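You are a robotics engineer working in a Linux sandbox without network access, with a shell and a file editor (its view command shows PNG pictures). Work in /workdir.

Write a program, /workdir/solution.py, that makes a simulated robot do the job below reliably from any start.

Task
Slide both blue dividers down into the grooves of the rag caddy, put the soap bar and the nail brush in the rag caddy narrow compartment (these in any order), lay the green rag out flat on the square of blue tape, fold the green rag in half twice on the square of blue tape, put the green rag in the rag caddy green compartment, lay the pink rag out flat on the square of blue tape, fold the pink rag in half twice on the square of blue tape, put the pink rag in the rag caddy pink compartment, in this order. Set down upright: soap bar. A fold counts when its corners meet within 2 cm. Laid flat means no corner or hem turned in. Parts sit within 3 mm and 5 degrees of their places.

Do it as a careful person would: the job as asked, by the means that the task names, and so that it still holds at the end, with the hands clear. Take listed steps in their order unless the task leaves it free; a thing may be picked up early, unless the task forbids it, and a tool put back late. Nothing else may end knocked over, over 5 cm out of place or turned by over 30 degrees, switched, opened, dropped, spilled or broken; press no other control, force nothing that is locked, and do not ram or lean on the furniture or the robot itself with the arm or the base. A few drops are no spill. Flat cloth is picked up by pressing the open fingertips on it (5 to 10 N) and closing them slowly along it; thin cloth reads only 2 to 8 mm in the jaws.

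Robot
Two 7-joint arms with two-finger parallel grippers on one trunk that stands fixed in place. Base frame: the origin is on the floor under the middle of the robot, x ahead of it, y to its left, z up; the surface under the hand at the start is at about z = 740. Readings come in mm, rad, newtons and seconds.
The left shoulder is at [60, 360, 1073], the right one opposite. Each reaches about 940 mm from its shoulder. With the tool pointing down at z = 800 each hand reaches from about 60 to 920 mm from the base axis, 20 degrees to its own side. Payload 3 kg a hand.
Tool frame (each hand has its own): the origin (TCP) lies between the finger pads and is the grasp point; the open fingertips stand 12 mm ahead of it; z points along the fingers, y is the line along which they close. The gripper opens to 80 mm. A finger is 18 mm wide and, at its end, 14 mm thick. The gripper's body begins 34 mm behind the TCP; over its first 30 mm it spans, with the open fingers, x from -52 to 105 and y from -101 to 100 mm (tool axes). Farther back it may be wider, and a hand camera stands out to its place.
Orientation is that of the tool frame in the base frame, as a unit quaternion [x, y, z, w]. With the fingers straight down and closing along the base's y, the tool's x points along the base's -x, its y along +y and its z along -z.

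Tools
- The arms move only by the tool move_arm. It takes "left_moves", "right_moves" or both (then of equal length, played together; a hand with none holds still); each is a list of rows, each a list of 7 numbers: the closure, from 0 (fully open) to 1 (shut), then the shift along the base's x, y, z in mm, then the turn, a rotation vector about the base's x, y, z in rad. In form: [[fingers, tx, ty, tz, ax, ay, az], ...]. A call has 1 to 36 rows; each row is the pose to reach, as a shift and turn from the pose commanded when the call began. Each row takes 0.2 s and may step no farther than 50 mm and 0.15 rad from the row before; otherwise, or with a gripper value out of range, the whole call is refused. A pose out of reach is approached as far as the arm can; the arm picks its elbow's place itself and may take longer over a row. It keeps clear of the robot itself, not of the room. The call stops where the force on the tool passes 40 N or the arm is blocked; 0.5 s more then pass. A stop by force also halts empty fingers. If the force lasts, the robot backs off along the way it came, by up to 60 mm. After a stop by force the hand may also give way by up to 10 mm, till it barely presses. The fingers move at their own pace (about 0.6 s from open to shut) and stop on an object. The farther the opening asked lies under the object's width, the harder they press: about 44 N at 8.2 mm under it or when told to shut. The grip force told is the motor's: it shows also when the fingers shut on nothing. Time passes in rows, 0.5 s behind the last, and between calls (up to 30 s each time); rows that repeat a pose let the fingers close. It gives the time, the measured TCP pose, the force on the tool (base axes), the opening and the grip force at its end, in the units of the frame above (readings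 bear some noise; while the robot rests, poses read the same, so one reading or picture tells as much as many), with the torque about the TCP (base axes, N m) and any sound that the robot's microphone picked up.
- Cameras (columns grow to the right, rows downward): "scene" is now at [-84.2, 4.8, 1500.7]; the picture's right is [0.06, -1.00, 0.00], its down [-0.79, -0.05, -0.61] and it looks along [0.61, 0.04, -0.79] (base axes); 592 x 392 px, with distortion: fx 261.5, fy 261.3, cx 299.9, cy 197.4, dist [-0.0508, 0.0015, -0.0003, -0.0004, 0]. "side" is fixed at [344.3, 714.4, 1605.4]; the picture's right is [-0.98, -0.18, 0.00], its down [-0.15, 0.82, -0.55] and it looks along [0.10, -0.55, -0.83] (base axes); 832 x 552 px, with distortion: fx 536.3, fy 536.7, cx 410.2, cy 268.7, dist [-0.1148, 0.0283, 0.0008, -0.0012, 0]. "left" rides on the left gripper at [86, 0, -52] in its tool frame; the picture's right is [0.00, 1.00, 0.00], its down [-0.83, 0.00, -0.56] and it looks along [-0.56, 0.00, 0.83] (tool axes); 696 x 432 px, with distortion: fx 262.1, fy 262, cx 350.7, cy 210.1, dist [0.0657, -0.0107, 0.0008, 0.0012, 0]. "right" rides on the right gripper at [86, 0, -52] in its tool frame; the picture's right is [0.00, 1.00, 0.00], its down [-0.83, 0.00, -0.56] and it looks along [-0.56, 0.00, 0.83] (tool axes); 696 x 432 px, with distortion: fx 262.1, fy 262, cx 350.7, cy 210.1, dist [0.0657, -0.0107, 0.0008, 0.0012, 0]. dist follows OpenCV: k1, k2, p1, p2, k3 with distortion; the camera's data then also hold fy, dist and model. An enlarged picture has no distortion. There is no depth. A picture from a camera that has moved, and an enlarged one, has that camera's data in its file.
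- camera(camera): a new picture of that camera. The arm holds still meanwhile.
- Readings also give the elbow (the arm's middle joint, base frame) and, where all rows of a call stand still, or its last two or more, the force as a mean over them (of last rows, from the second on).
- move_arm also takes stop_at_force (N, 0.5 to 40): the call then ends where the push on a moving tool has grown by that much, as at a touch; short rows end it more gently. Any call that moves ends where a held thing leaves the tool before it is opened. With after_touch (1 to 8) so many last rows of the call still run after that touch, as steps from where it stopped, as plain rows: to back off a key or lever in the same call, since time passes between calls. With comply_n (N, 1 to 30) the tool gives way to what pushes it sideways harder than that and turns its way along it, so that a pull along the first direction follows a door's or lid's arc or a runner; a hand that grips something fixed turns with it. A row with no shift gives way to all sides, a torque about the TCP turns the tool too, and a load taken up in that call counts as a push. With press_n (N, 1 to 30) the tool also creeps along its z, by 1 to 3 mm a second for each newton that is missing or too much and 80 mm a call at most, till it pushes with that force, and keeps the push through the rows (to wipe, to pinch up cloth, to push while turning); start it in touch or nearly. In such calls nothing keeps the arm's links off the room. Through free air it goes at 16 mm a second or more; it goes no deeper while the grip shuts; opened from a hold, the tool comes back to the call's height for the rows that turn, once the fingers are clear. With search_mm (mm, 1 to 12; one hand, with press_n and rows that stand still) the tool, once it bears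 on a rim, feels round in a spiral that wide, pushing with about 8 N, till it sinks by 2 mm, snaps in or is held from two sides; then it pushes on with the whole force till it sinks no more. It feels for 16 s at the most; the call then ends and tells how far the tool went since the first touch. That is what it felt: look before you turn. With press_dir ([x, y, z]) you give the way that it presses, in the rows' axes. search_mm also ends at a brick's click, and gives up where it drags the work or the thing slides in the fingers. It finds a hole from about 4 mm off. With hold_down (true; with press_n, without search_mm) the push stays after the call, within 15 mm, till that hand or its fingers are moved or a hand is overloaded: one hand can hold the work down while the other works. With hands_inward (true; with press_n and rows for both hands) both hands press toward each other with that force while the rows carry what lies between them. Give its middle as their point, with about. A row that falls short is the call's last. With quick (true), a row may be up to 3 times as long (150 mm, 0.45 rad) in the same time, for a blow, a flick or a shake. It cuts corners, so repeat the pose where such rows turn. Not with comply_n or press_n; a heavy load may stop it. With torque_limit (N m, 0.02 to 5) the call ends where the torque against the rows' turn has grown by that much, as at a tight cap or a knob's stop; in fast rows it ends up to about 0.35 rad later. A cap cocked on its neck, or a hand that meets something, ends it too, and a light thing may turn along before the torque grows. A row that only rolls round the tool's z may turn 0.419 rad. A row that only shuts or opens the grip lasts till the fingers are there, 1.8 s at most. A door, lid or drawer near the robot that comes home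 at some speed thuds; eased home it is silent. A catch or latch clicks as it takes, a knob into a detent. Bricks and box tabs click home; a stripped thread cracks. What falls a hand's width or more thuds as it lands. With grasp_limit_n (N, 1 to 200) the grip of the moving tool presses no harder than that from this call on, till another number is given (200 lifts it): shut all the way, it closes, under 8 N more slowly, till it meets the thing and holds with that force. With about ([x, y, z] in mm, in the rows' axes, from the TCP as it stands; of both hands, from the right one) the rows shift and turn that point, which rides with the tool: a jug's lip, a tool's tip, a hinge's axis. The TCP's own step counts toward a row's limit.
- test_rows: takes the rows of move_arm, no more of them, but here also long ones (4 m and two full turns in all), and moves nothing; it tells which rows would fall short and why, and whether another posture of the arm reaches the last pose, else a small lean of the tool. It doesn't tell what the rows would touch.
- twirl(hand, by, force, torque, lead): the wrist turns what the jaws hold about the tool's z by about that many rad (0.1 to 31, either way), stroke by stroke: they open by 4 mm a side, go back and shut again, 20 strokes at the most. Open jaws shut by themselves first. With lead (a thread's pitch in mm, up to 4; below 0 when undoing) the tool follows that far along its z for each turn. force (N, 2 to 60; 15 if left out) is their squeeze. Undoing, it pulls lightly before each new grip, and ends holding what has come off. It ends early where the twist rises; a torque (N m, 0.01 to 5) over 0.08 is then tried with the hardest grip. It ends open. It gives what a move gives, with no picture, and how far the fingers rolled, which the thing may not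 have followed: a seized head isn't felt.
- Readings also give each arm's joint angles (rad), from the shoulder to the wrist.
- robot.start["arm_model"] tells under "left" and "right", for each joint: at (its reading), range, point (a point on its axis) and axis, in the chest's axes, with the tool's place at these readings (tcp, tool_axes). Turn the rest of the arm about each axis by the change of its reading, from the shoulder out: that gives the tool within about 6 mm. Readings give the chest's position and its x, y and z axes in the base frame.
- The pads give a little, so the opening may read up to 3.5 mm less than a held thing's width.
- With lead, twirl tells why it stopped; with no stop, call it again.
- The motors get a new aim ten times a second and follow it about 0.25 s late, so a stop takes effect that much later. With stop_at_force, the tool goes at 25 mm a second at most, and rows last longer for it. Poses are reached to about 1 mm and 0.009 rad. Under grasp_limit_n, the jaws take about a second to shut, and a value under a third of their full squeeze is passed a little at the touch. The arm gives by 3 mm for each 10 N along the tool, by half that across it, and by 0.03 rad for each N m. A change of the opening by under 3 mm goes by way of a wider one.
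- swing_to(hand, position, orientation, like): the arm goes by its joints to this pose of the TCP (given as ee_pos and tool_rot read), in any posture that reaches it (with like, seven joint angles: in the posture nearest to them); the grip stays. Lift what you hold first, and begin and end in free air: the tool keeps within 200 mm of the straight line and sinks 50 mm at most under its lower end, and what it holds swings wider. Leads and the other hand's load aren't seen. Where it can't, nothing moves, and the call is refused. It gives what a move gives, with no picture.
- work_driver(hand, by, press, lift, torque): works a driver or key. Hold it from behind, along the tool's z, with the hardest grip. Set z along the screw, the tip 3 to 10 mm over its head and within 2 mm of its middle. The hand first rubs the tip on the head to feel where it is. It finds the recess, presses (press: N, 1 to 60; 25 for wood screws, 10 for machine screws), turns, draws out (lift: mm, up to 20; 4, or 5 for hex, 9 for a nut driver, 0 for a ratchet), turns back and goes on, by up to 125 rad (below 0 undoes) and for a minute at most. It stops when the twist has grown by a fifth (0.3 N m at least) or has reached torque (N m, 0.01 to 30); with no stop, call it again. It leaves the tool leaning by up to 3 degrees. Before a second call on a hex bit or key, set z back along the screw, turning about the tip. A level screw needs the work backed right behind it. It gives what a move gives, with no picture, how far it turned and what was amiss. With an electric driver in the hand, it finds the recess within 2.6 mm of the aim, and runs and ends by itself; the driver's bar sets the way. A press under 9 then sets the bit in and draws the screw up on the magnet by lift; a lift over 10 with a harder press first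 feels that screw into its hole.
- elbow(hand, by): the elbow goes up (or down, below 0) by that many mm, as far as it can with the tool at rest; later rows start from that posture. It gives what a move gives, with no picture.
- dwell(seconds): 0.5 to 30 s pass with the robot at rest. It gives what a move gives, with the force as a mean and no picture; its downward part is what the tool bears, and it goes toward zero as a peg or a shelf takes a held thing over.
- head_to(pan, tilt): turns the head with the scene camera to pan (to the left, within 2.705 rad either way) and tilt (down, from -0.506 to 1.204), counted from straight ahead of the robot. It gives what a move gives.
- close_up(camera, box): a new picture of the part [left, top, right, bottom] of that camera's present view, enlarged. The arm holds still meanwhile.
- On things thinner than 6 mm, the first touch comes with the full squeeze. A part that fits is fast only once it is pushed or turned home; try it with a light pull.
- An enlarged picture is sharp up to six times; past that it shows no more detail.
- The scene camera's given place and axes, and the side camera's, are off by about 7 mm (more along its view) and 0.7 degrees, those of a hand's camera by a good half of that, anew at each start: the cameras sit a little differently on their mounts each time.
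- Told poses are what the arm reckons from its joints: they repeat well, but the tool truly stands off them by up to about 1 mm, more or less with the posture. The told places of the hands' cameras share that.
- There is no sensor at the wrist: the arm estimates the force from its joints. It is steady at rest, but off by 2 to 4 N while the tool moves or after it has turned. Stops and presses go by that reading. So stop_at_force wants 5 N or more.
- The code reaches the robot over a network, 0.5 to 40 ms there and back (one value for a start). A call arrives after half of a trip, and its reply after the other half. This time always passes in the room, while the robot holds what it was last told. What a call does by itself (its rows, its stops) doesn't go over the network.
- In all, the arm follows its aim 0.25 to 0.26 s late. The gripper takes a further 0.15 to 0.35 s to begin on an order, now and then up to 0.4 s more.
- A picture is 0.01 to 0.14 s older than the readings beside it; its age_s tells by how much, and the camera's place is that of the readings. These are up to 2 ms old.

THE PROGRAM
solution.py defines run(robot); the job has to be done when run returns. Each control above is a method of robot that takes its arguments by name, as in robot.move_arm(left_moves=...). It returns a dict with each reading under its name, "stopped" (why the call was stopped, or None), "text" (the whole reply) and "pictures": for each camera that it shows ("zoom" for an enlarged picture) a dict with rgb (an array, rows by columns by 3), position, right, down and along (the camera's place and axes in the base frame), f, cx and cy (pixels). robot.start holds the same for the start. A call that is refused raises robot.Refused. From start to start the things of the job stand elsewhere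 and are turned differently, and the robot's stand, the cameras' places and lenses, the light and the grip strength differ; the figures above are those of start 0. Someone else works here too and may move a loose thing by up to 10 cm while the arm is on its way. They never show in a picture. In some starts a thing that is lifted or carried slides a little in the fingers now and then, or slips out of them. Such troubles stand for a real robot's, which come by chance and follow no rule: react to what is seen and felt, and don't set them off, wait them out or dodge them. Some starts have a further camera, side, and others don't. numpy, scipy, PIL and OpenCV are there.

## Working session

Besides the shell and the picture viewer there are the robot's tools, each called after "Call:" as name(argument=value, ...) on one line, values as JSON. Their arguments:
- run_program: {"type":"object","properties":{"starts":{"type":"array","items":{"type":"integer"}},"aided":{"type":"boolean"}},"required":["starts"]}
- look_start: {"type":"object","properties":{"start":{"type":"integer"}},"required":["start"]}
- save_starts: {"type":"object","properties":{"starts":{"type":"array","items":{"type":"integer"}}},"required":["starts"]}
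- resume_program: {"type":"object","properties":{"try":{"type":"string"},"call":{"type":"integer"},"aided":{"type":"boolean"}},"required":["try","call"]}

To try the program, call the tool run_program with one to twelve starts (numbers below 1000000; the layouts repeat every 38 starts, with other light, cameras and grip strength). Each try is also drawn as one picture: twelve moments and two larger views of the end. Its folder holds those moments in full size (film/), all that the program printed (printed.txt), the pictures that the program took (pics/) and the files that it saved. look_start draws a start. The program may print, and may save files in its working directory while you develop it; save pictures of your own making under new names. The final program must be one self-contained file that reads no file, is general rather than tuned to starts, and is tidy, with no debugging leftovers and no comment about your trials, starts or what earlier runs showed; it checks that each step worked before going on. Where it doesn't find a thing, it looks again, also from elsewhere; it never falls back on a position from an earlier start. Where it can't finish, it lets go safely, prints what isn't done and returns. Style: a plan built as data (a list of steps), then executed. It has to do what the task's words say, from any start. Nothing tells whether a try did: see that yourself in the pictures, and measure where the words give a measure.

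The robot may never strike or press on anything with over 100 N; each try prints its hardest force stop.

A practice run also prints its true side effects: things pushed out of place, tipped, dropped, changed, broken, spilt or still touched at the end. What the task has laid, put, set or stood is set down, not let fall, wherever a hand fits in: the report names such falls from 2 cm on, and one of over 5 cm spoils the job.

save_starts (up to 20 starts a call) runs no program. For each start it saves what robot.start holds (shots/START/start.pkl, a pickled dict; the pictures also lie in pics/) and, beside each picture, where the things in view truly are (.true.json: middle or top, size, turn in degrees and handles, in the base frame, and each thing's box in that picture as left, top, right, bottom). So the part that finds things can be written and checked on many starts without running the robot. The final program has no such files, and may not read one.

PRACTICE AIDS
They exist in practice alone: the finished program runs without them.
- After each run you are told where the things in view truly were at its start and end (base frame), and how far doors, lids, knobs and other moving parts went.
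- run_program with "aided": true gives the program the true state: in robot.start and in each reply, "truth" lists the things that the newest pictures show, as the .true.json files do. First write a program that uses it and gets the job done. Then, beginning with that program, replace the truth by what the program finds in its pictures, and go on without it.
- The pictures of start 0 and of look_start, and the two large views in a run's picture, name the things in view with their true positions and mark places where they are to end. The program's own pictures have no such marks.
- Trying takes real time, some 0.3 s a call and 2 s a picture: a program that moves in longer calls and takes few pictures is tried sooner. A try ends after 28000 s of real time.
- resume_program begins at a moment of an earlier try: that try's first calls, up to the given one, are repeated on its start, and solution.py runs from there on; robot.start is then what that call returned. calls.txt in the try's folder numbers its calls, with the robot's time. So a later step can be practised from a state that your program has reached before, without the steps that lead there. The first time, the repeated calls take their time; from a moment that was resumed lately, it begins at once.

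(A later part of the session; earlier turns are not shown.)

```bash
cd /workdir/dev; cat p7_a_see.py p7_b_hang.py p7_c_flat.py; cat plan_cloth.py p9_plan.py p9_run.py
```

```text
# ---------------------------------------------------------------- a rag on the table

RAG = 266.0


class Outline:
    """A rag seen from above: its edge as points 2 mm apart, counterclockwise, and the places that it covers."""

    def __init__(self, top, mask):
        self.top = top  #D
        contour = max(cv2.findContours(mask.astype(np.uint8), cv2.RETR_EXTERNAL, cv2.CHAIN_APPROX_NONE)[0], key=len)
        edge = top.world(ndimage.gaussian_filter1d(contour[:, 0, ::-1].astype(float), 1.0, axis=0, mode="wrap"))
        if cv2.contourArea(edge.astype(np.float32), True) < 0:
            edge = edge[::-1]
        edge = np.r_[edge, edge[:1]]
        walked = np.r_[0, np.cumsum(np.linalg.norm(np.diff(edge, axis=0), axis=1))]
        self.edge = np.stack([np.interp(np.arange(0, walked[-1], 2.0), walked, edge[:, k]) for k in (0, 1)], -1)
        self.body = top.grid[mask]
        self.area = len(self.body) * top.step ** 2
        self.centre = self.body.mean(axis=0)
        self.hull = cv2.convexHull(self.edge.astype(np.float32))[:, 0].astype(float)

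    def stretch(self, first, last):
        return self.edge.take(np.arange(first, last + 1), axis=0, mode="wrap")

    def bends(self, arm):
        """How far the edge turns to the left at each point, between the points arm mm before and after it."""
        ahead = np.roll(self.edge, -int(arm / 2), axis=0) - self.edge
        behind = self.edge - np.roll(self.edge, int(arm / 2), axis=0)
        return wrap(np.arctan2(ahead[:, 1], ahead[:, 0]) - np.arctan2(behind[:, 1], behind[:, 0]))

    def tips(self, least):
        bends = self.bends(20)
        return np.nonzero((bends > least) & (bends >= ndimage.maximum_filter1d(bends, 21, mode="wrap")))[0]

    def clean_corners(self):
        """The rag's own corners where they lie open: square, with straight sides and not cut short."""
        corners = []
        for index in self.tips(1.0):
            sides = [self.stretch(index - 19, index - 5), self.stretch(index + 5, index + 19)]
            ways = [unit(side[-5:].mean(axis=0) - side[:5].mean(axis=0)) for side in sides]
            bend = wrap(bearing(ways[1]) - bearing(ways[0]))
            if abs(bend - QUARTER) > 0.4:
                continue
            normals = np.array([left_of(way) for way in ways])
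            point = np.linalg.solve(normals, [side.mean(axis=0) @ n for side, n in zip(sides, normals)])
            waviness = max(np.ptp(side @ n) for side, n in zip(sides, normals))
            cut = np.linalg.norm(self.stretch(index - 5, index + 5) - point, axis=1).min()
            if waviness < 5 and cut < 6:
                corners.append((index, point))
        return corners

    def clean_hems(self):
        """Pairs of clean corners with a whole hem between them; the rag lies to the left of the way from the first."""
        hems = []
        for (i, a), (j, b) in itertools.permutations(self.clean_corners(), 2):
            between = self.stretch(i, j + len(self.edge) * (j < i))
            if abs(norm(b - a) - RAG + 6) < 16 and np.abs((between - a) @ left_of(unit(b - a))).max() < 22:
                hems.append((a, b))
        return hems

    def extent(self, way):
        along = self.body @ way
        return np.percentile(along, 0.1), np.percentile(along, 99.9)


def rag_mask(job, top, colour):
    """The largest patch of the colour outside the caddy, together with the stains on it."""
    mask = top.mask(colour) & ~in_box(to_own(job.caddy.pose, top.grid), *np.add(CADDY_OUTER, 4))
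    labels, count = ndimage.label(ndimage.binary_opening(mask))
    if not count:
        return mask & False
    mask = labels == 1 + np.argmax(np.bincount(labels.ravel())[1:])
    on_tape = np.abs(np.abs(to_own(job.square, top.grid)).max(axis=-1) - (TAPE_OUTER + TAPE_INNER) / 2) < 14
    stained = (np.linalg.norm(top.tint[..., :2], axis=-1) > 0.22) & ~on_tape & ~top.mask("green") & ~top.mask("pink")
    stained &= ndimage.distance_transform_edt(~mask) * top.step < 14
    labels, _ = ndimage.label(ndimage.binary_closing(mask | ndimage.binary_opening(stained, iterations=2), iterations=2))
    return ndimage.binary_fill_holes(labels == np.bincount(labels[mask]).argmax())


def see_rag(job, colour):
    """The outline of a rag that lies on the table, from the scene camera."""
    rig = job.rig
    rig.park()
    low, high = job.bench()
    for pan in (None, None, -0.3, 0.35, 0.06):
        if pan is not None:
            rig.call("head_to", pan=pan, tilt=0.9)
            rig.look("scene")
        if colour not in job.rags:
            survey(job, job.caddy)
            top = TopView(rig.overview(low + (60, 0), high - (60, 150)), low - 30, high, TABLE + 10, 3.0)
            body = top.grid[rag_mask(job, top, colour)]
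            if len(body) < 400:
                continue
            job.rags[colour] = body
        near = job.rags.pop(colour)
        corners = near.min(axis=0) - 45, near.max(axis=0) + 45
        top = TopView(rig.overview(*corners), *corners, TABLE + 1.5, 1.0)
        mask = rag_mask(job, top, colour)
        if mask.sum() > 4000 and not (mask[[1, -2]].any() or mask[:, [1, -2]].any()):
            outline = Outline(top, mask)
            job.rags[colour] = outline.hull
            return outline
    raise Trouble(f"the {colour} rag is not in sight")


def pinch(rig, grips, gap, pitch=0.0, depth=0.0):
    """Presses the open fingertips on the cloth and closes them along it; grips gives each hand's place and yaw."""
    touch = TABLE + TIP * math.cos(pitch) + 9 * abs(math.sin(pitch)) - depth
    hover(rig, grips, touch + 16, gap, pitch)
    rig.move({h: [Aim(at(xy, touch), yaw, pitch, 0, pace=6)] for h, (xy, yaw) in grips.items()}, rest=1)
    say(rig, 'pressed', *grips)  #D
    rig.move({h: [Aim(gap=0)] for h in grips})
    say(rig, 'pinched', *grips)  #D
    if not all(holds_cloth(rig, h) for h in grips):
        raise Dropped


def hover(rig, grips, z, gap, pitch=0.0):
    """Brings the hands down over their places, each from its own side."""
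    paths = {}
    for hand, (xy, yaw) in grips.items():
        aside = vec(0, SIGN[hand] * 90) - 50 * heading(yaw) if pitch else vec(0, 0)
        paths[hand] = [Aim(at(eased(hand, xy + aside), TABLE + 190), yaw, pitch, 0, gap),
                       Aim(at(eased(hand, xy, 295), TABLE + 75)), Aim(at(xy, z), pace=30)]
    rig.move(paths, rest=1)


def holds_cloth(rig, hand):
    return rig.gap[hand] < 1 and rig.width(hand) > 0.9


def carry(rig, paths, rest=0):
    """Moves hands that hold cloth."""
    holders = [hand for hand in paths if rig.gap[hand] < 1]
    if rig.move(paths, rest=rest) or not all(holds_cloth(rig, hand) for hand in holders):
        raise Dropped


def open_hands(rig, hands, gap):
    rig.move({h: [Aim(gap=gap)] for h in hands})
    rig.move({h: [height(rig.place(h)[2] + 30, pace=15)] for h in hands})


def set_down_cloth(job):
    """Lays down whatever cloth the hands still hold, and opens them."""
    rig = job.rig
    holders = [hand for hand in HANDS if holds_cloth(rig, hand)]
    if len(holders) == 1 and rig.place(holders[0])[2] > TABLE + 60:
        hand = holders[0]
        rig.go(OTHER[hand], Aim(gap=60))
        rig.park(OTHER[hand])
        x, y = job.station()
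        rig.go(hand, Aim((x + 200, y, TABLE + 330), facing(hand), 0, 0), Aim((x + 20, y, TABLE + 35), pace=30))
    elif holders:
        rig.move({h: [Aim((None, None, min(rig.place(h)[2], TABLE + 60)), pitch=0, roll=0, pace=30)] for h in holders})
    open_hands(rig, HANDS, 40)
    rig.park()


# ---------------------------------------------------------------- a hanging rag

HANG_Z = TABLE + 560
DIAGONAL = RAG * math.sqrt(2)


def hang_spot(holder):
    return vec(520, SIGN[holder] * 45, HANG_Z)


def watching(holder, level):
    """The free hand's aim at which its camera looks at the hanging rag from the given height."""
    free = OTHER[holder]
    return Aim(at(hang_spot(holder)[:2] + (0, SIGN[free] * 250), level + 61), facing(free), -1.2, 0, 80)


class Profile:
    """The hanging rag as the free hand sees it, drawn on an upright plane through the holding hand."""

    def __init__(self, rig, holder, colour):
        view = rig.look(OTHER[holder])
        state = rig.state(holder)
        self.pose, self.eye = state[[0, 1, 3]], view.place
        self.across = left_of(unit(state[:2] - view.place[:2]))
        self.offsets, self.levels = np.arange(-170, 170, 1.0), state[2] + np.arange(-390, -90, 1.0)
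        plane = np.dstack([np.broadcast_to(self.point(self.offsets), (len(self.levels), len(self.offsets), 2)),
                           np.broadcast_to(self.levels[:, None], (len(self.levels), len(self.offsets)))])
        self.rgb = view.sample(view.project(plane))
        tint = view.tint(cv2.GaussianBlur(self.rgb, (0, 0), 0.8))
        labels, _ = ndimage.label(ndimage.binary_closing(has_colour(tint, colour), iterations=2))
        under_hand = labels[-45:, 110:-110]
        if np.count_nonzero(under_hand) < 300:
            raise Dropped
        self.mask = labels == np.bincount(under_hand[under_hand > 0]).argmax()
        rows, columns = np.nonzero(self.mask)
        self.tip = at(self.point(self.offsets[columns[rows < rows[0] + 3]].mean()), self.levels[rows[0]])
        self.truth = _G['truth'].get(colour + ' rag')  #D

    def point(self, offsets):
        return self.pose[:2] + np.multiply.outer(offsets, self.across)

    def flatten(self, own):
        """Where places in the holding hand's frame show on the plane, as offset and height."""
        ways = to_world(self.pose, own) - self.eye
        ahead = unit(self.pose[:2] - self.eye[:2])
        shown = self.eye + ways * (norm(self.pose[:2] - self.eye[:2]) / (ways[..., :2] @ ahead))[..., None]
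        return np.stack([(shown[..., :2] - self.pose[:2]) @ self.across, shown[..., 2]], -1)

    def tip_miss(self, own):
        return vec((self.tip[:2] - self.pose[:2]) @ self.across, self.tip[2]) - self.flatten(own)


def scan(rig, holder, colour):
    """Turns the hanging rag before the free hand's camera. Gives its profiles and its lowest tip's own place."""
    free = OTHER[holder]
    rig.go(free, watching(holder, HANG_Z - 320), rest=1)
    level = Profile(rig, holder, colour).tip[2] + 35
    yaw = rig.state(holder)[3]
    step = math.copysign(0.52, middle_yaw(holder, hang_spot(holder)) - yaw)
    profiles = []
    for k in range(6):
        carry(rig, {holder: [Aim(hang_spot(holder), yaw + k * step, rows=8, gentle=True)],
                    free: [watching(holder, level)]}, rest=2)
        profiles.append(Profile(rig, holder, colour))
    fit = optimize.least_squares(lambda own: np.concatenate([p.tip_miss(own) for p in profiles]),
                                 vec(0, 0, level - 35), loss="soft_l1", f_scale=3.0)
    dbg_scan(profiles, fit, colour)  #D
    return profiles, fit.x


def section(profiles, tip, above):
    """The places that the rag's level cut, so far above its tip, covers in all profiles."""
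    steps = np.arange(-90, 90.1, 1.5)
    cells = np.array([tip + (x, y, above) for x in steps for y in steps])
    outside = np.zeros(len(cells))
    for profile in profiles:
        miss = np.clip(profile.tip_miss(tip), -12, 12)
        shown = profile.flatten(cells) + miss
        row = np.clip(int(profile.flatten(tip + (0, 0, above))[1] + miss[1] - profile.levels[0]), 0, len(profile.levels) - 1)
        runs, _ = ndimage.label(profile.mask[row])
        if runs.any():
            nearest = np.argmin(np.where(runs > 0, np.abs(profile.offsets - profile.flatten(tip)[0] - miss[0]), np.inf))
            run = profile.offsets[runs == runs[nearest]]
            outside = np.maximum(outside, np.maximum(run[0] - shown[:, 0], shown[:, 0] - run[-1]))
    return cells[outside <= outside.min() + 1.5, :2]


def hems_of(cut):
    """The two ends of a cut through the hanging corner, each with the way in which the cloth runs out there."""
    hull = cv2.convexHull(cut.astype(np.float32))[:, 0].astype(float)
    a, b = max(itertools.product(hull, hull), key=lambda pair: norm(pair[0] - pair[1]))
    bulge = (hull - a) @ left_of(unit(b - a))
    spine = (a + b) / 2 + left_of(unit(b - a)) * (bulge.max() + bulge.min())
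    return [(end, unit(end - spine)) for end in (a, b)]


def take_hanging(rig, holder, colour, tip, bites, gap, pitch):
    """The free hand takes the rag at one of the bites, each an own place and the own way from which to come."""
    free, spot = OTHER[holder], hang_spot(holder)
    now = rig.state(holder)[3]
    choices = [(easy_yaw(holder, spot, SIGN[free] * QUARTER - bearing(way), 2 * math.pi), own) for own, way in bites]
    yaw, own = max(choices, key=lambda c: 30 * min(wrist_room(holder, spot, c[0]), 0.4) - abs(c[0] - now))
    yaw += np.sign(now - yaw) * max(0.25 - wrist_room(holder, spot, yaw), 0)
    carry(rig, {holder: [Aim(spot, yaw, rows=12, gentle=True)]}, rest=6)
    profile = Profile(rig, holder, colour)
    miss = np.clip(profile.tip_miss(tip), -10, 10)
    goal = to_world(profile.pose, own) + at(miss[0] * profile.across, miss[1])
    back = attitude(facing(free), pitch, 0)[:, 2]
    rig.go(free, Aim(goal - 85 * back, facing(free), pitch, 0, gap), rest=1)
    rig.go(free, Aim(goal, pace=15), rest=1)
    before = rig.look(free)  #D
    rig.go(free, Aim(gap=0))
    dbg_took(rig, free, colour, before, profile, goal, miss)  #D
    if holds_cloth(rig, free):
        return True
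    rig.go(free, Aim(gap=gap))
    rig.go(free, Aim(goal - 120 * back, pace=25))
    return False


def hand_over(rig, holder):
    """Both hands hold the rag; the lower one rises to be the holder, while the other brings its end down and lets go."""
    taker = OTHER[holder]
    length = norm(rig.place(holder) - rig.place(taker))
    top, side = hang_spot(taker), vec(0, SIGN[taker], 0)
    middle = vec(top[0], 0, HANG_Z - length / 2)
    half = min(max(0.4 * length, 85), length / 2 - 8)
    carry(rig, {holder: [Aim(middle - 0.7 * half * side + (0, 0, 0.7 * half), facing(holder), -0.3, 0, pace=30),
                         Aim(middle - half * side, pitch=-0.7, pace=30),
                         Aim(top - 35 * side - (0, 0, length - 25), pitch=-1.5, pace=30)],
                taker: [Aim(middle + 0.7 * half * side - (0, 0, 0.7 * half), pitch=-1.2, pace=30),
                        Aim(middle + half * side, pitch=-0.7, pace=30), Aim(top, pitch=0, pace=30)]})
    rig.go(holder, Aim(gap=80))
    rig.go(holder, Aim(rig.place(holder) - 60 * side - (0, 0, 30), pace=20), watching(taker, HANG_Z - 320))
    rig.call("dwell", seconds=5)
    return taker


def pick_up(job, outline, attempt):
    """Takes the rag near one of its tips and lets it hang. Returns the hand that holds it."""
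    rig = job.rig
    low, high = job.bench()
    others = [p for p in job.rags.values() if p is not outline.hull] + [job.caddy.footprint(), job.board.footprint()]
    choices = []
    for index, hand in itertools.product(range(0, len(outline.edge), 4), HANDS):
        tip = outline.edge[index]
        inward = unit(outline.body[np.linalg.norm(outline.body - tip, axis=1) < 45].mean(axis=0) - tip)
        xy = tip + (22 + 12 * (attempt % 3)) * inward
        yaw = easy_yaw(hand, xy, bearing(inward))
        fingers = to_world(np.r_[xy, yaw], rectangle(14, 45))
        room = min([xy[1] - low[1] - 110, high[0] - xy[0] - 80] + [clearance(fingers, other) for other in others])
        strain = max(NEAREST - reach_of(hand, xy), reach_of(hand, xy) - FARTHEST, 0)
        merit = norm(tip - outline.centre) + 30 * outline.bends(20)[index] + 3 * min(room, 5) - 3 * strain
        choices.append((merit - 0.05 * reach_of(hand, xy), hand, xy, yaw))
    _, hand, xy, yaw = max(choices, key=lambda choice: choice[0])
    dbg_top(outline.top, 'pick ' + hand, [outline.edge], [xy])  #D
    pinch(rig, {hand: (xy, yaw)}, 50)
    spot = hang_spot(hand)
    carry(rig, {hand: [Aim(at(eased(hand, xy, 295), TABLE + 75), pace=25), Aim(at(eased(hand, xy), TABLE + 240))]})
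    carry(rig, {hand: [Aim(spot, middle_yaw(hand, spot) + math.copysign(1.3, yaw - middle_yaw(hand, spot)), gentle=True)]},
          rest=10)
    return hand


def spread_and_lay(job, holder):
    """Draws the rag out level between the hands and lays it down away from the robot."""
    rig = job.rig
    taker = OTHER[holder]
    half = norm(rig.place(holder) - rig.place(taker)) / 2
    middle, side = vec(500, job.station()[1] + 10, HANG_Z - 190), vec(0, SIGN[taker], 0)
    slant = 0.66 * half * (side - (0, 0, 1))
    carry(rig, {holder: [Aim(middle - slant, pace=30), Aim(middle - (half - 2) * side, pace=30)],
                taker: [Aim(middle + slant, pitch=-0.9, pace=30), Aim(middle + (half - 2) * side, pitch=0, pace=30)]},
          rest=4)
    dbg_side(rig, middle)  #D
    lay(rig, 700, 1, 225, TABLE + 24)
    open_hands(rig, HANDS, 36)


def open_in_air(job, outline, colour, attempt):
    """Hangs the rag by a corner, takes a hem near the opposite one and lays it with two clean corners showing."""
    rig = job.rig
    holder, changes = pick_up(job, outline, attempt), 0
    for _ in range(6):
        profiles, tip = scan(rig, holder, colour)
        if HANG_Z - tip[2] > DIAGONAL - 42 - 15 * changes:
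            ends = hems_of(section(profiles, tip, 56))
            bites = [(at(end - 14 * way, tip[2] + 56), way) for end, way in ends]
            if take_hanging(rig, holder, colour, tip, bites, 44, -1.57):
                spread_and_lay(job, holder)
                return
        else:
            cut = section(profiles, tip, 17)
            way = unit(np.subtract(*[end for end, _ in hems_of(section(profiles, tip, 30))]))
            bites = [(at(cut.mean(axis=0), tip[2] + 17), side * way) for side in (-1, 1)]
            if take_hanging(rig, holder, colour, tip, bites, 64, -1.85):
                holder, changes = hand_over(rig, holder), changes + 1
    raise Dropped


# ---------------------------------------------------------------- laying a rag out flat


def lay(rig, end, sense, hang, z):
    """Lays the cloth that hangs between the hands down along x, the hands leading in the given sense up to end."""
    ramp = ((-hang - 74, hang + 12, 48), (-hang + 36, hang - 38, 35), (-14, 35, 35), (0, z - TABLE, 8))
    paths = {h: [Aim((end + sense * dx, None, TABLE + dz), pace=pace) for dx, dz, pace in ramp] for h in HANDS}
    carry(rig, {h: [Aim((end + sense * ramp[0][0], None, TABLE + hang + 35), gentle=True)] for h in HANDS}, rest=2)
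    carry(rig, paths)


def hem_grips(hem, sense):
    """Where the hands pinch a hem's corners so that the rag trails them when they lay it in the given sense."""
    a, b = hem
    along = unit(b - a)
    spots = [a + 17 * along + 24 * left_of(along), b - 17 * along + 24 * left_of(along)][::-sense]
    slant = wrap(bearing(spots[0] - spots[1]) - QUARTER)
    return {hand: (xy, facing(hand) + slant) for hand, xy in zip(HANDS, spots)}, slant


def relay(job, hems):
    """Lifts the rag by the corners of a hem and lays it on the square, or first away from the robot. False if it cannot."""
    rig = job.rig
    choices = []
    for hem, sense in itertools.product(hems, (-1, 1)):
        grips, slant = hem_grips(hem, sense)
        if abs(slant) < 1.75 and all(reaches(h, xy, 272, STRETCHED) and wrist_room(h, xy, yaw) > 0.2
                                     for h, (xy, yaw) in grips.items()):
            choices.append((abs(slant) + 2 * sense, sense, grips))
    if not choices:
        return False
    _, sense, grips = min(choices, key=lambda choice: choice[0])
    log('relay sense', sense, {h: (g[0], round(g[1], 2)) for h, g in grips.items()})  #D
    pinch(rig, grips, 30)
    left, right = (grips[hand][0] for hand in HANDS)
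    half, slant = norm(left - right) / 2, wrap(bearing(left - right) - QUARTER)
    x, y = job.station()
    start, goal = np.r_[(left + right) / 2, slant], vec(x + 130 if sense < 0 else 470, y, 0)
    shares = ((0.0, 50, 20), (0.25, 150, 35), (0.5, 240, 40), (0.75, 295, 40), (1.0, 305, 40))
    poses = [(start + share * (goal - start), dz, pace) for share, dz, pace in shares]
    carry(rig, {h: [Aim(at(to_world(p, vec(0, SIGN[h] * half)), TABLE + dz), facing(h) + p[2], pace=pace)
                    for p, dz, pace in poses] for h in HANDS}, rest=3)
    dbg_side(rig, at(goal, TABLE + 305))  #D
    lay(rig, x - RAG / 2 + 24 if sense < 0 else 720, sense, RAG - 16, TOUCH)
    open_hands(rig, HANDS, 32)
    return True


def flat_corners(job, outline):
    """The four corners, counterclockwise from the near left one, if the rag lies flat and straight on the square."""
    hems = outline.clean_hems()
    if len(hems) != 4 or outline.area < 0.955 * RAG ** 2:
        return None
    corners = np.array([a for a, _ in hems])
    corners = np.roll(corners, -np.argmax((corners - outline.centre) @ (-1, 1)), axis=0)
    slant = wrap(bearing(corners[0] + corners[3] - corners[1] - corners[2]) - QUARTER)
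    return corners if abs(slant) < 0.2 and np.abs(to_own(job.square, corners)).max() < TAPE_OUTER else None


def square_up(rig, corners):
    """Smooths a skewed rag by drawing out the ends of its shorter diagonal. False if it is square already."""
    diagonals = [corners[[0, 2]], corners[[3, 1]]]
    lengths = [norm(a - b) for a, b in diagonals]
    log('diagonals', np.round(lengths, 1))  #D
    if np.ptp(lengths) < 5:
        return False
    ends = dict(zip(HANDS, diagonals[int(np.argmin(lengths))]))
    way, pull = unit(ends["left"] - ends["right"]), np.ptp(lengths) / 4 + 2
    spots = {h: ends[h] - SIGN[h] * 24 * way for h in HANDS}
    hover(rig, {h: (spots[h], facing(h)) for h in HANDS}, TOUCH + 16, 6)
    rig.move({h: [Aim(at(spots[h], TOUCH), pace=8)] for h in HANDS}, rest=1)
    rig.move({h: [Aim(at(spots[h] + SIGN[h] * pull * way, TOUCH), pace=3)] for h in HANDS}, rest=1)
    rig.move({h: [height(TOUCH + 25, pace=15)] for h in HANDS})
    return True


def lay_flat(job, colour):
    """Works on the rag till it lies flat and square on the tape. Returns its corners."""
    pulls = 0
    for attempt in range(_G.get("tries", 24)):
        outline = see_rag(job, colour)
        corners, hems = flat_corners(job, outline), outline.clean_hems()
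        dbg_outline(outline, colour, corners, hems)  #D
        try:
            if corners is None:
                pulls = 0
                job.rags[colour] = job.work_area()
                if not relay(job, hems):
                    job.rags[colour] = outline.hull
                    open_in_air(job, outline, colour, attempt)
                    job.rags[colour] = job.work_area()
            elif pulls < 3 and square_up(job.rig, corners):
                pulls += 1
            else:
                return corners
        except Dropped:
            log('DROPPED', job.rig.width('left'), job.rig.width('right'))  #D
            set_down_cloth(job)
            del job.rags[colour]
    raise Trouble(f"the {colour} rag does not come to lie flat")


def quick_clear(job):
    survey(job, job.caddy, job.board)
    for colour in MATS: see_rag(job, colour)
    place_caddy(job)
    board = job.board
    shift(job, board, lambda: board.pose, lambda pose, margin: clearance(board.footprint(pose), job.work_area()) >= margin)


def first_rag(job):
    lay_flat(job, 'green' if round(job.square[1] / 50) % 2 else 'pink')


PLAN = [("square", find_square), ("clear", quick_clear), ("flat", first_rag)]
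_G['tries'] = 5



PLAN = [
    ("find the square of tape", find_square),
    ("find the caddy and the board", lambda job: survey(job, job.caddy, job.board)),
    ("slide the caddy clear of the square", place_caddy),
    ("bring the board within reach", fetch_board),
    ("measure the caddy", learn_caddy),
    ("slide the first divider into its grooves", lambda job: fit_divider(job, 0)),
    ("slide the second divider into its grooves", lambda job: fit_divider(job, 1)),
    ("put the nail brush in", lambda job: stand_in_caddy(job, job.brush, -22.0)),
    ("put the soap bar in", lambda job: stand_in_caddy(job, job.soap, 33.0)),
    ("slide the board clear of the square", clear_board),
    ("put the board and the caddy back", put_back),
]


def run(robot):
    dbg_truth(robot.start)  #D
    job = Job(robot)
    for title, step in PLAN:
        log('=====', title); dbg_state(job)  #D
        try:
            step(job)
        except Trouble as trouble:
            log('TROUBLE', trouble); print('TROUBLE', title, trouble); break  #D
        except Exception:  #D
            import traceback; log(traceback.format_exc()); print('CRASH', title); break  #D
    job.rig.park()
    job.rig.look('scene'); log('done')  #D
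```

```bash
cd /workdir/dev; cat p5_slide.py p4_cal.py
```

```text
# ---------------------------------------------------------------- what is known of the table


class Part:
    """A box-shaped part. The jaws close along its own y at the own place grip, from an opening of gap."""

    def __init__(self, name, half, colour, stand, grip, gap):
        self.name, self.half, self.colour, self.stand, self.grip, self.gap = name, half, colour, stand, grip, gap
        self.model = box_model(half, colour)

    def standing(self, pose, own, yaw=0.0):
        return frame_of(np.r_[to_world(pose, vec(*own)), pose[2] + yaw], TABLE + FLOOR + self.half[2])

    def in_jaws(self, rig):
        return abs(rig.width("left") - 2 * self.half[1] + 1) < 4


class Loose:
    """The caddy or the board, with the parts that stand on it and show above the height lip.

    A handle is (own place, own heading of the hand, height, open gap, width)."""

    def __init__(self, name, half, bare_model, layers, lip, handles):
        self.name, self.half, self.bare_model, self.layers = name, half, bare_model, layers
        self.lip, self.handles = lip, handles
        self.load = {}
        self.pose = None
        self.home = None

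    def footprint(self, pose=None):
        return to_world(self.pose if pose is None else pose, rectangle(*self.half))

    def spot(self, own):
        return to_world(self.pose, vec(*own))

    def model(self, eye):
        boxes = {part: (part.half, at(own, FLOOR + part.half[2])) for part, own in self.load.items()}
        model = [(unhidden(marks, eye, boxes.values()), accept) for marks, accept in self.bare_model(eye)]
        for part, (half, centre) in boxes.items():
            if part.colour:
                marks = unhidden(box_marks(half - 0.4, eye, 3.5, centre), eye, [boxes[p] for p in boxes if p is not part])
                model.append((marks[marks[:, 0, 2] > self.lip], step_from(part.colour)))
        return model


class Job:
    def __init__(self, robot):
        self.rig = Rig(robot)
        self.square = None
        self.caddy = Loose("rag caddy", CADDY_OUTER, caddy_model, CADDY_LAYERS, RIM + 2,
                           [((x, y), QUARTER, RIM - 1, 38, 7) for y in (20, -110) for x in (-86.5, 86.5)])
        self.board = Loose("divider board", PLATE[:2], board_model, FULL_BOARD_LAYERS, POST_TOP,
                           [((x, 0), 0.0, POST_TOP + 2, 80, 66) for x in POSTS])
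        self.dividers = [Part("divider", DIVIDER, "blue", rack, vec(-16, 0, 10), 26.0) for rack in RACKS]
        self.soap = Part("soap bar", SOAP, "yellow", SOAP_STAND, vec(0, 0, 8), 80.0)
        self.brush = Part("nail brush", BRUSH, None, BRUSH_STAND, vec(0, 0, 8), 80.0)
        self.board.load = {part: part.stand for part in self.dividers + [self.soap, self.brush]}
        self.rags = {}

    def bench(self):
        """Opposite corners of the part of the table that is searched and used."""
        return self.square[:2] + (-205, -490), self.square[:2] + (545, 830)

    def station(self):
        """Where on the square a rag is laid: off its middle, away from the right shoulder and the other rag."""
        return self.square[:2] + (np.clip(450 - self.square[0], 0, 22), 14)

    def work_area(self):
        """The part of the table that the rags and the hands sweep while a rag is flattened and folded."""
        low, high = self.square[:2] + (-200, -190), vec(725, self.square[1] + 245)
        return rectangle(*(high - low) / 2, (low + high) / 2)


def find_square(job):
    """Finds the tape, and learns from it how the cameras sit."""
    rig = job.rig
    for pan in (None, 0.0, 0.3, -0.3):
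        if pan is not None:
            rig.park()
            rig.call("head_to", pan=pan, tilt=0.9)
            rig.look("scene")
        score, rough = match_pose(rig.wide["scene"], TAPE_LAYERS, np.radians(np.arange(-44, 46, 2)),
                                  vec(100, -600), vec(1000, 600), 4.0)
        if score < 0.25:
            continue
        views = []
        for ahead, aside, above, yaw in ((-110, 150, 280, 0.3), (0, 170, 260, 1.57), (130, 170, 220, 2.6)):
            rig.move({h: [Aim((max(rough[0] + ahead, 430), rough[1] + SIGN[h] * aside, TABLE + above),
                              yaw=-SIGN[h] * yaw, gap=80)] for h in HANDS}, rest=1)
            views += [rig.look(hand) for hand in HANDS]
        rig.park()
        views.append(rig.overview(rough[:2] - 200, rough[:2] + 200))
        job.square = calibrate(rig, views, tape_model, rough, (14.0, 4.0))
        if job.square is not None:
            return
    raise Trouble("the square of tape is not in sight")


def survey(job, *things):
    """Finds things anywhere on the table with the scene camera, turning the head if need be."""
    rig = job.rig
    rig.park()
    low, high = job.bench()
    for pan in (None, 0.45, -0.25, 0.06):
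        if pan is not None:
            rig.call("head_to", pan=pan, tilt=0.9)
            rig.look("scene")
        wide = rig.overview(low + (60, 100), high - (60, 150))
        lost = []
        for thing in things:
            score, pose = match_pose(wide, thing.layers, np.radians(np.arange(0, 360, 4)), low, high)
            if thing.layers is BARE_BOARD_LAYERS:
                pose[2] = thing.pose[2] + wrap(pose[2] - thing.pose[2], math.pi)
            close = rig.overview(pose[:2] - 200, pose[:2] + 200)
            fit = fit_model([close], thing.model, frame_of(pose), ON_TABLE, (22, 8, 4))
            dbg_pose(f'survey score {score:.2f} doubt {fit.doubt:.2f}', thing.name, pose_of(fit.frame), pose)  #D
            if score > 0.45:
                thing.pose = pose_of(fit.frame) if fit.doubt < 3 else pose
            else:
                lost.append(thing)
        things = lost
        if not things:
            return
    raise Trouble(f"the {things[0].name} is not in sight")


def recheck(job, thing, view):
    """Takes a thing's pose from a hand's picture. False if it is not about where it was."""
    fit = fit_model([view], thing.model, frame_of(thing.pose), ON_TABLE, (14, 5, 2))
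    dbg_pose(f'recheck doubt {fit.doubt:.2f}', thing.name, pose_of(fit.frame))  #D
    if fit.doubt > 2.5:
        return False
    thing.pose = pose_of(fit.frame)
    return True


def inspect(job, thing, hand):
    """Looks down on a thing from across its length. False if it is not about where it was."""
    xy = within_reach(hand, thing.pose)
    across = thing.pose[2] + (QUARTER if thing is job.board else 0.0)
    yaws = [easy_yaw(hand, xy, across + k * math.pi, 2 * math.pi) for k in (0, 1)]
    yaw = max(yaws, key=lambda a: heading(a) @ (thing.pose[:2] - xy) + 15 * wrist_room(hand, xy, a)
              - 1000 * (wrist_room(hand, xy, a) < 0.3))
    job.rig.travel(hand, within_reach(hand, xy - 15 * heading(yaw)), TABLE + 170, yaw, gap=80)
    return recheck(job, thing, job.rig.look(hand))


def locate(job, thing, hand):
    for _ in range(3):
        if inspect(job, thing, hand):
            return
        survey(job, thing)
    raise Trouble(f"the {thing.name} cannot be made out")


# ---------------------------------------------------------------- sliding the caddy and the board


def poses_between(start, goal, step):
    count = math.ceil((norm(goal[:2] - start[:2]) + 200 * abs(goal[2] - start[2])) / step)
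    return np.linspace(start, goal, max(count, 1) + 1)


def obstacles(job, thing):
    other = job.board if thing is job.caddy else job.caddy
    return [other.footprint()] + list(job.rags.values())


def find_hold(job, thing, start, goal, far):
    """A hand, a handle and the hand's first yaw with which the thing slides straight from start to goal."""
    poses = poses_between(start, goal, 25.0)
    others = obstacles(job, thing)
    for other in others:
        least = min(10.0, *(clearance(thing.footprint(p), other) - 1 for p in (start, goal)))
        if any(clearance(thing.footprint(p), other) < least for p in poses):
            return None
    holds = []
    for hand, (rank, handle) in itertools.product(HANDS, enumerate(thing.handles)):
        own, across, _, gap, _ = handle
        spots = [to_world(p, vec(*own)) for p in poses]
        if not all(reaches(hand, xy, 315, far) for xy in spots):
            continue
        fingers = to_world(vec(*own, across), rectangle(12, gap / 2 + 16))
        if any(clearance(to_world(p, fingers), others[0]) < 0 for p in poses):
            continue
        yaw = easy_yaw(hand, (spots[0] + spots[-1]) / 2, (start[2] + goal[2]) / 2 + across) - (goal[2] - start[2]) / 2
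        if all(wrist_room(hand, xy, yaw + p[2] - start[2]) > 0.3 for xy, p in zip(spots, poses)):
            holds.append((max(reach_of(hand, xy) for xy in spots) + 40 * rank, hand, handle, yaw))
    return min(holds, key=lambda hold: hold[0])[1:] if holds else None


def plan_slide(job, thing, near, suits):
    """The first leg of a way, of one or two legs, to the pose nearest to near that suits."""
    far = 850.0 if thing.layers is FULL_BOARD_LAYERS else STRETCHED
    low, high = job.bench()

    def poses_round(centre, step, turns):
        shifts = np.arange(-420, 421, step)
        offsets = np.array(list(itertools.product(shifts, shifts, turns)))
        cost = np.hypot(offsets[:, 0], offsets[:, 1]) + 160 * np.abs(offsets[:, 2])
        for pose in centre + offsets[np.argsort(cost)]:
            if any(reaches(hand, to_world(pose, vec(*handle[0])), 315, STRETCHED)
                   for hand in HANDS for handle in thing.handles):
                yield pose

    def is_free(pose):
        corners = thing.footprint(pose)
        room = 3.0 if thing.home is not None and norm(pose[:2] - thing.home[:2]) < 35 else 18.0
        return (corners > low).all() and (corners < high).all() and all(
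            clearance(corners, other) > room for other in obstacles(job, thing))

    centre = np.r_[near[:2], thing.pose[2] + wrap(near[2] - thing.pose[2])]
    fine = (centre + vec(x, y, 0) for x, y in sorted(itertools.product(range(-28, 29, 7), repeat=2), key=norm))
    poses = itertools.chain(fine, poses_round(centre, 20, np.arange(-6, 7) * 0.26))
    goals = list(itertools.islice((pose for pose in poses if suits(pose) and is_free(pose)), 150))
    for goal in goals:
        hold = find_hold(job, thing, thing.pose, goal, far)
        if hold:
            return goal, hold
    for via in itertools.islice(filter(is_free, poses_round(thing.pose, 60, np.arange(-2, 3) * 0.5)), 150):
        hold = find_hold(job, thing, thing.pose, via, far)
        if hold and any(find_hold(job, thing, via, goal, STRETCHED) for goal in goals[::12]):
            return via, hold
    return None


def slide(job, thing, goal, hold):
    """Takes the thing by a handle and slides it along the table, unless it has been moved meanwhile."""
    rig = job.rig
    hand, (own, _, level, gap, width), yaw = hold
    planned = thing.pose
    rig.park(OTHER[hand])
    locate(job, thing, hand)
    if norm(thing.footprint() - thing.footprint(planned)) > 40:
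        return
    yaw += wrap(thing.pose[2] - planned[2])
    grip = thing.spot(own)
    leaning = lean(hand, grip, yaw) if reach_of(hand, grip) > STRETCHED else {"pitch": 0.0, "roll": 0.0}
    z = TABLE + level + 12 * abs(leaning["roll"])
    above = at(grip, z) - 55 * attitude(yaw, **leaning)[:, 2]
    rig.travel(hand, above, above[2], yaw, **leaning, gap=gap)
    blocked = rig.go(hand, Aim(at(grip, z), pace=12), stop_at_force=12)
    if not blocked:
        rig.go(hand, Aim(gap=0))
        say(rig, 'slide grip', hand)  #D
    if not blocked and abs(rig.width(hand) - width) < 5 + width / 6:
        start = thing.pose
        if thing.home is None:
            thing.home = start
        goal = np.r_[goal[:2], start[2] + wrap(goal[2] - start[2])]
        rig.go(hand, *[Aim(at(to_world(p, vec(*own)), z + 0.3), yaw + p[2] - start[2])
                       for p in poses_between(start, goal, 9.0)[1:]], stop_at_force=25)
        say(rig, 'slid', hand)  #D
        angle = start[2] + rig.state(hand)[3] - yaw
        thing.pose = np.r_[rig.place(hand)[:2] - to_world(vec(0, 0, angle), vec(*own)), angle]
    rig.go(hand, Aim(gap=gap))
    rig.go(hand, Aim(rig.place(hand) - 60 * rig.tool(hand)[:3, 2], pace=25))
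    locate(job, thing, hand)


def shift(job, thing, near, suits):
    """Slides a thing till its pose suits; suits takes a pose and the margin to keep."""
    for _ in range(6):
        if suits(thing.pose, 0.0):
            return
        leg = plan_slide(job, thing, near(), lambda pose: suits(pose, 8.0))
        log('plan', thing.name, thing.pose, leg)  #D
        if leg is None:
            break
        slide(job, thing, *leg)
    if not suits(thing.pose, 0.0):
        raise Trouble(f"the {thing.name} could not be slid where it is needed")


def place_caddy(job):
    """Puts the caddy beside the work area with all its compartments in the left hand's reach."""
    spots = np.array([(x, y) for x in (-55, 55) for y in (MATS["green"], MATS["pink"], NARROW)])

    def suits(pose, margin):
        return clearance(job.caddy.footprint(pose), job.work_area()) >= margin and all(
            reaches("left", xy, NEAREST - 10 + margin, FARTHEST - margin) for xy in to_world(pose, spots))

    shift(job, job.caddy, lambda: job.caddy.pose, suits)


def fetch_board(job):
    """Brings all that stands on the board into the left hand's reach."""
    spots = np.array([*RACKS, SOAP_STAND, BRUSH_STAND])

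    def suits(pose, margin):
        return clearance(job.board.footprint(pose), job.caddy.footprint()) >= 22 + margin and all(
            reaches("left", xy, NEAREST + margin, FARTHEST - margin) for xy in to_world(pose, spots))

    shift(job, job.board, lambda: job.board.pose, suits)


def clear_board(job):
    """Slides the empty board out of the work area, as near to where it belongs as may be."""
    board = job.board
    board.layers = BARE_BOARD_LAYERS
    shift(job, board, lambda: board.pose if board.home is None else board.home,
          lambda pose, margin: clearance(board.footprint(pose), job.work_area()) >= margin)


def put_back(job):
    """Returns the board and the caddy to where they stood."""
    moved = [thing for thing in (job.board, job.caddy) if thing.home is not None]
    job.rags.clear()
    survey(job, *moved)
    for attempt, thing in enumerate(moved + moved):
        def suits(pose, margin):
            return norm(pose[:2] - thing.home[:2]) <= 38 - margin and abs(wrap(pose[2] - thing.home[2])) < 0.3

        try:
            shift(job, thing, lambda: thing.home, suits)
        except Trouble:
            if attempt >= len(moved):
                raise


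def calibrate(rig, views, model, pose, spans):
    """Finds a flat model's pose together with how each camera truly sits on its mount."""
    cameras = sorted({view.camera for view in views})
    spread = np.concatenate([np.repeat([0.012, 7.0] if c == "scene" else [0.007, 4.0], 3) for c in cameras])
    known = np.concatenate([rig.fix[c] for c in cameras])
    guess = np.r_[pose, known]

    def apply(x):
        for view in views:
            view.correct(x[3:].reshape(-1, 6)[cameras.index(view.camera)])

    for span in spans:
        apply(guess)
        sightings = [sight(view, model, frame_of(guess[:3]), span) for view in views]

        def residuals(x):
            apply(x)
            parts = [misses(view, sighting, frame_of(x[:3])) for view, sighting in zip(views, sightings)]
            return np.concatenate(parts + [(x[3:] - known) / spread])

        scales = np.r_[1, 1, 0.005, spread / 4]
        fit = optimize.least_squares(residuals, guess, loss="soft_l1", f_scale=0.7, x_scale=scales, max_nfev=30)
        guess = fit.x
    log('calib', guess[:2], round(math.degrees(guess[2]), 2), 'n', [len(s) for s in sightings], 'med', np.median(np.abs(fit.fun)).round(3), *[(c, np.degrees(f[:3]).round(2).tolist(), f[3:].round(1).tolist()) for c, f in zip(cameras, guess[3:].reshape(-1, 6))])  #D
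    if len(fit.fun) < 40 * len(views) or np.median(np.abs(fit.fun)) > 0.6:
        return None
    rig.fix.update(zip(cameras, guess[3:].reshape(-1, 6)))
    return guess[:3]
```

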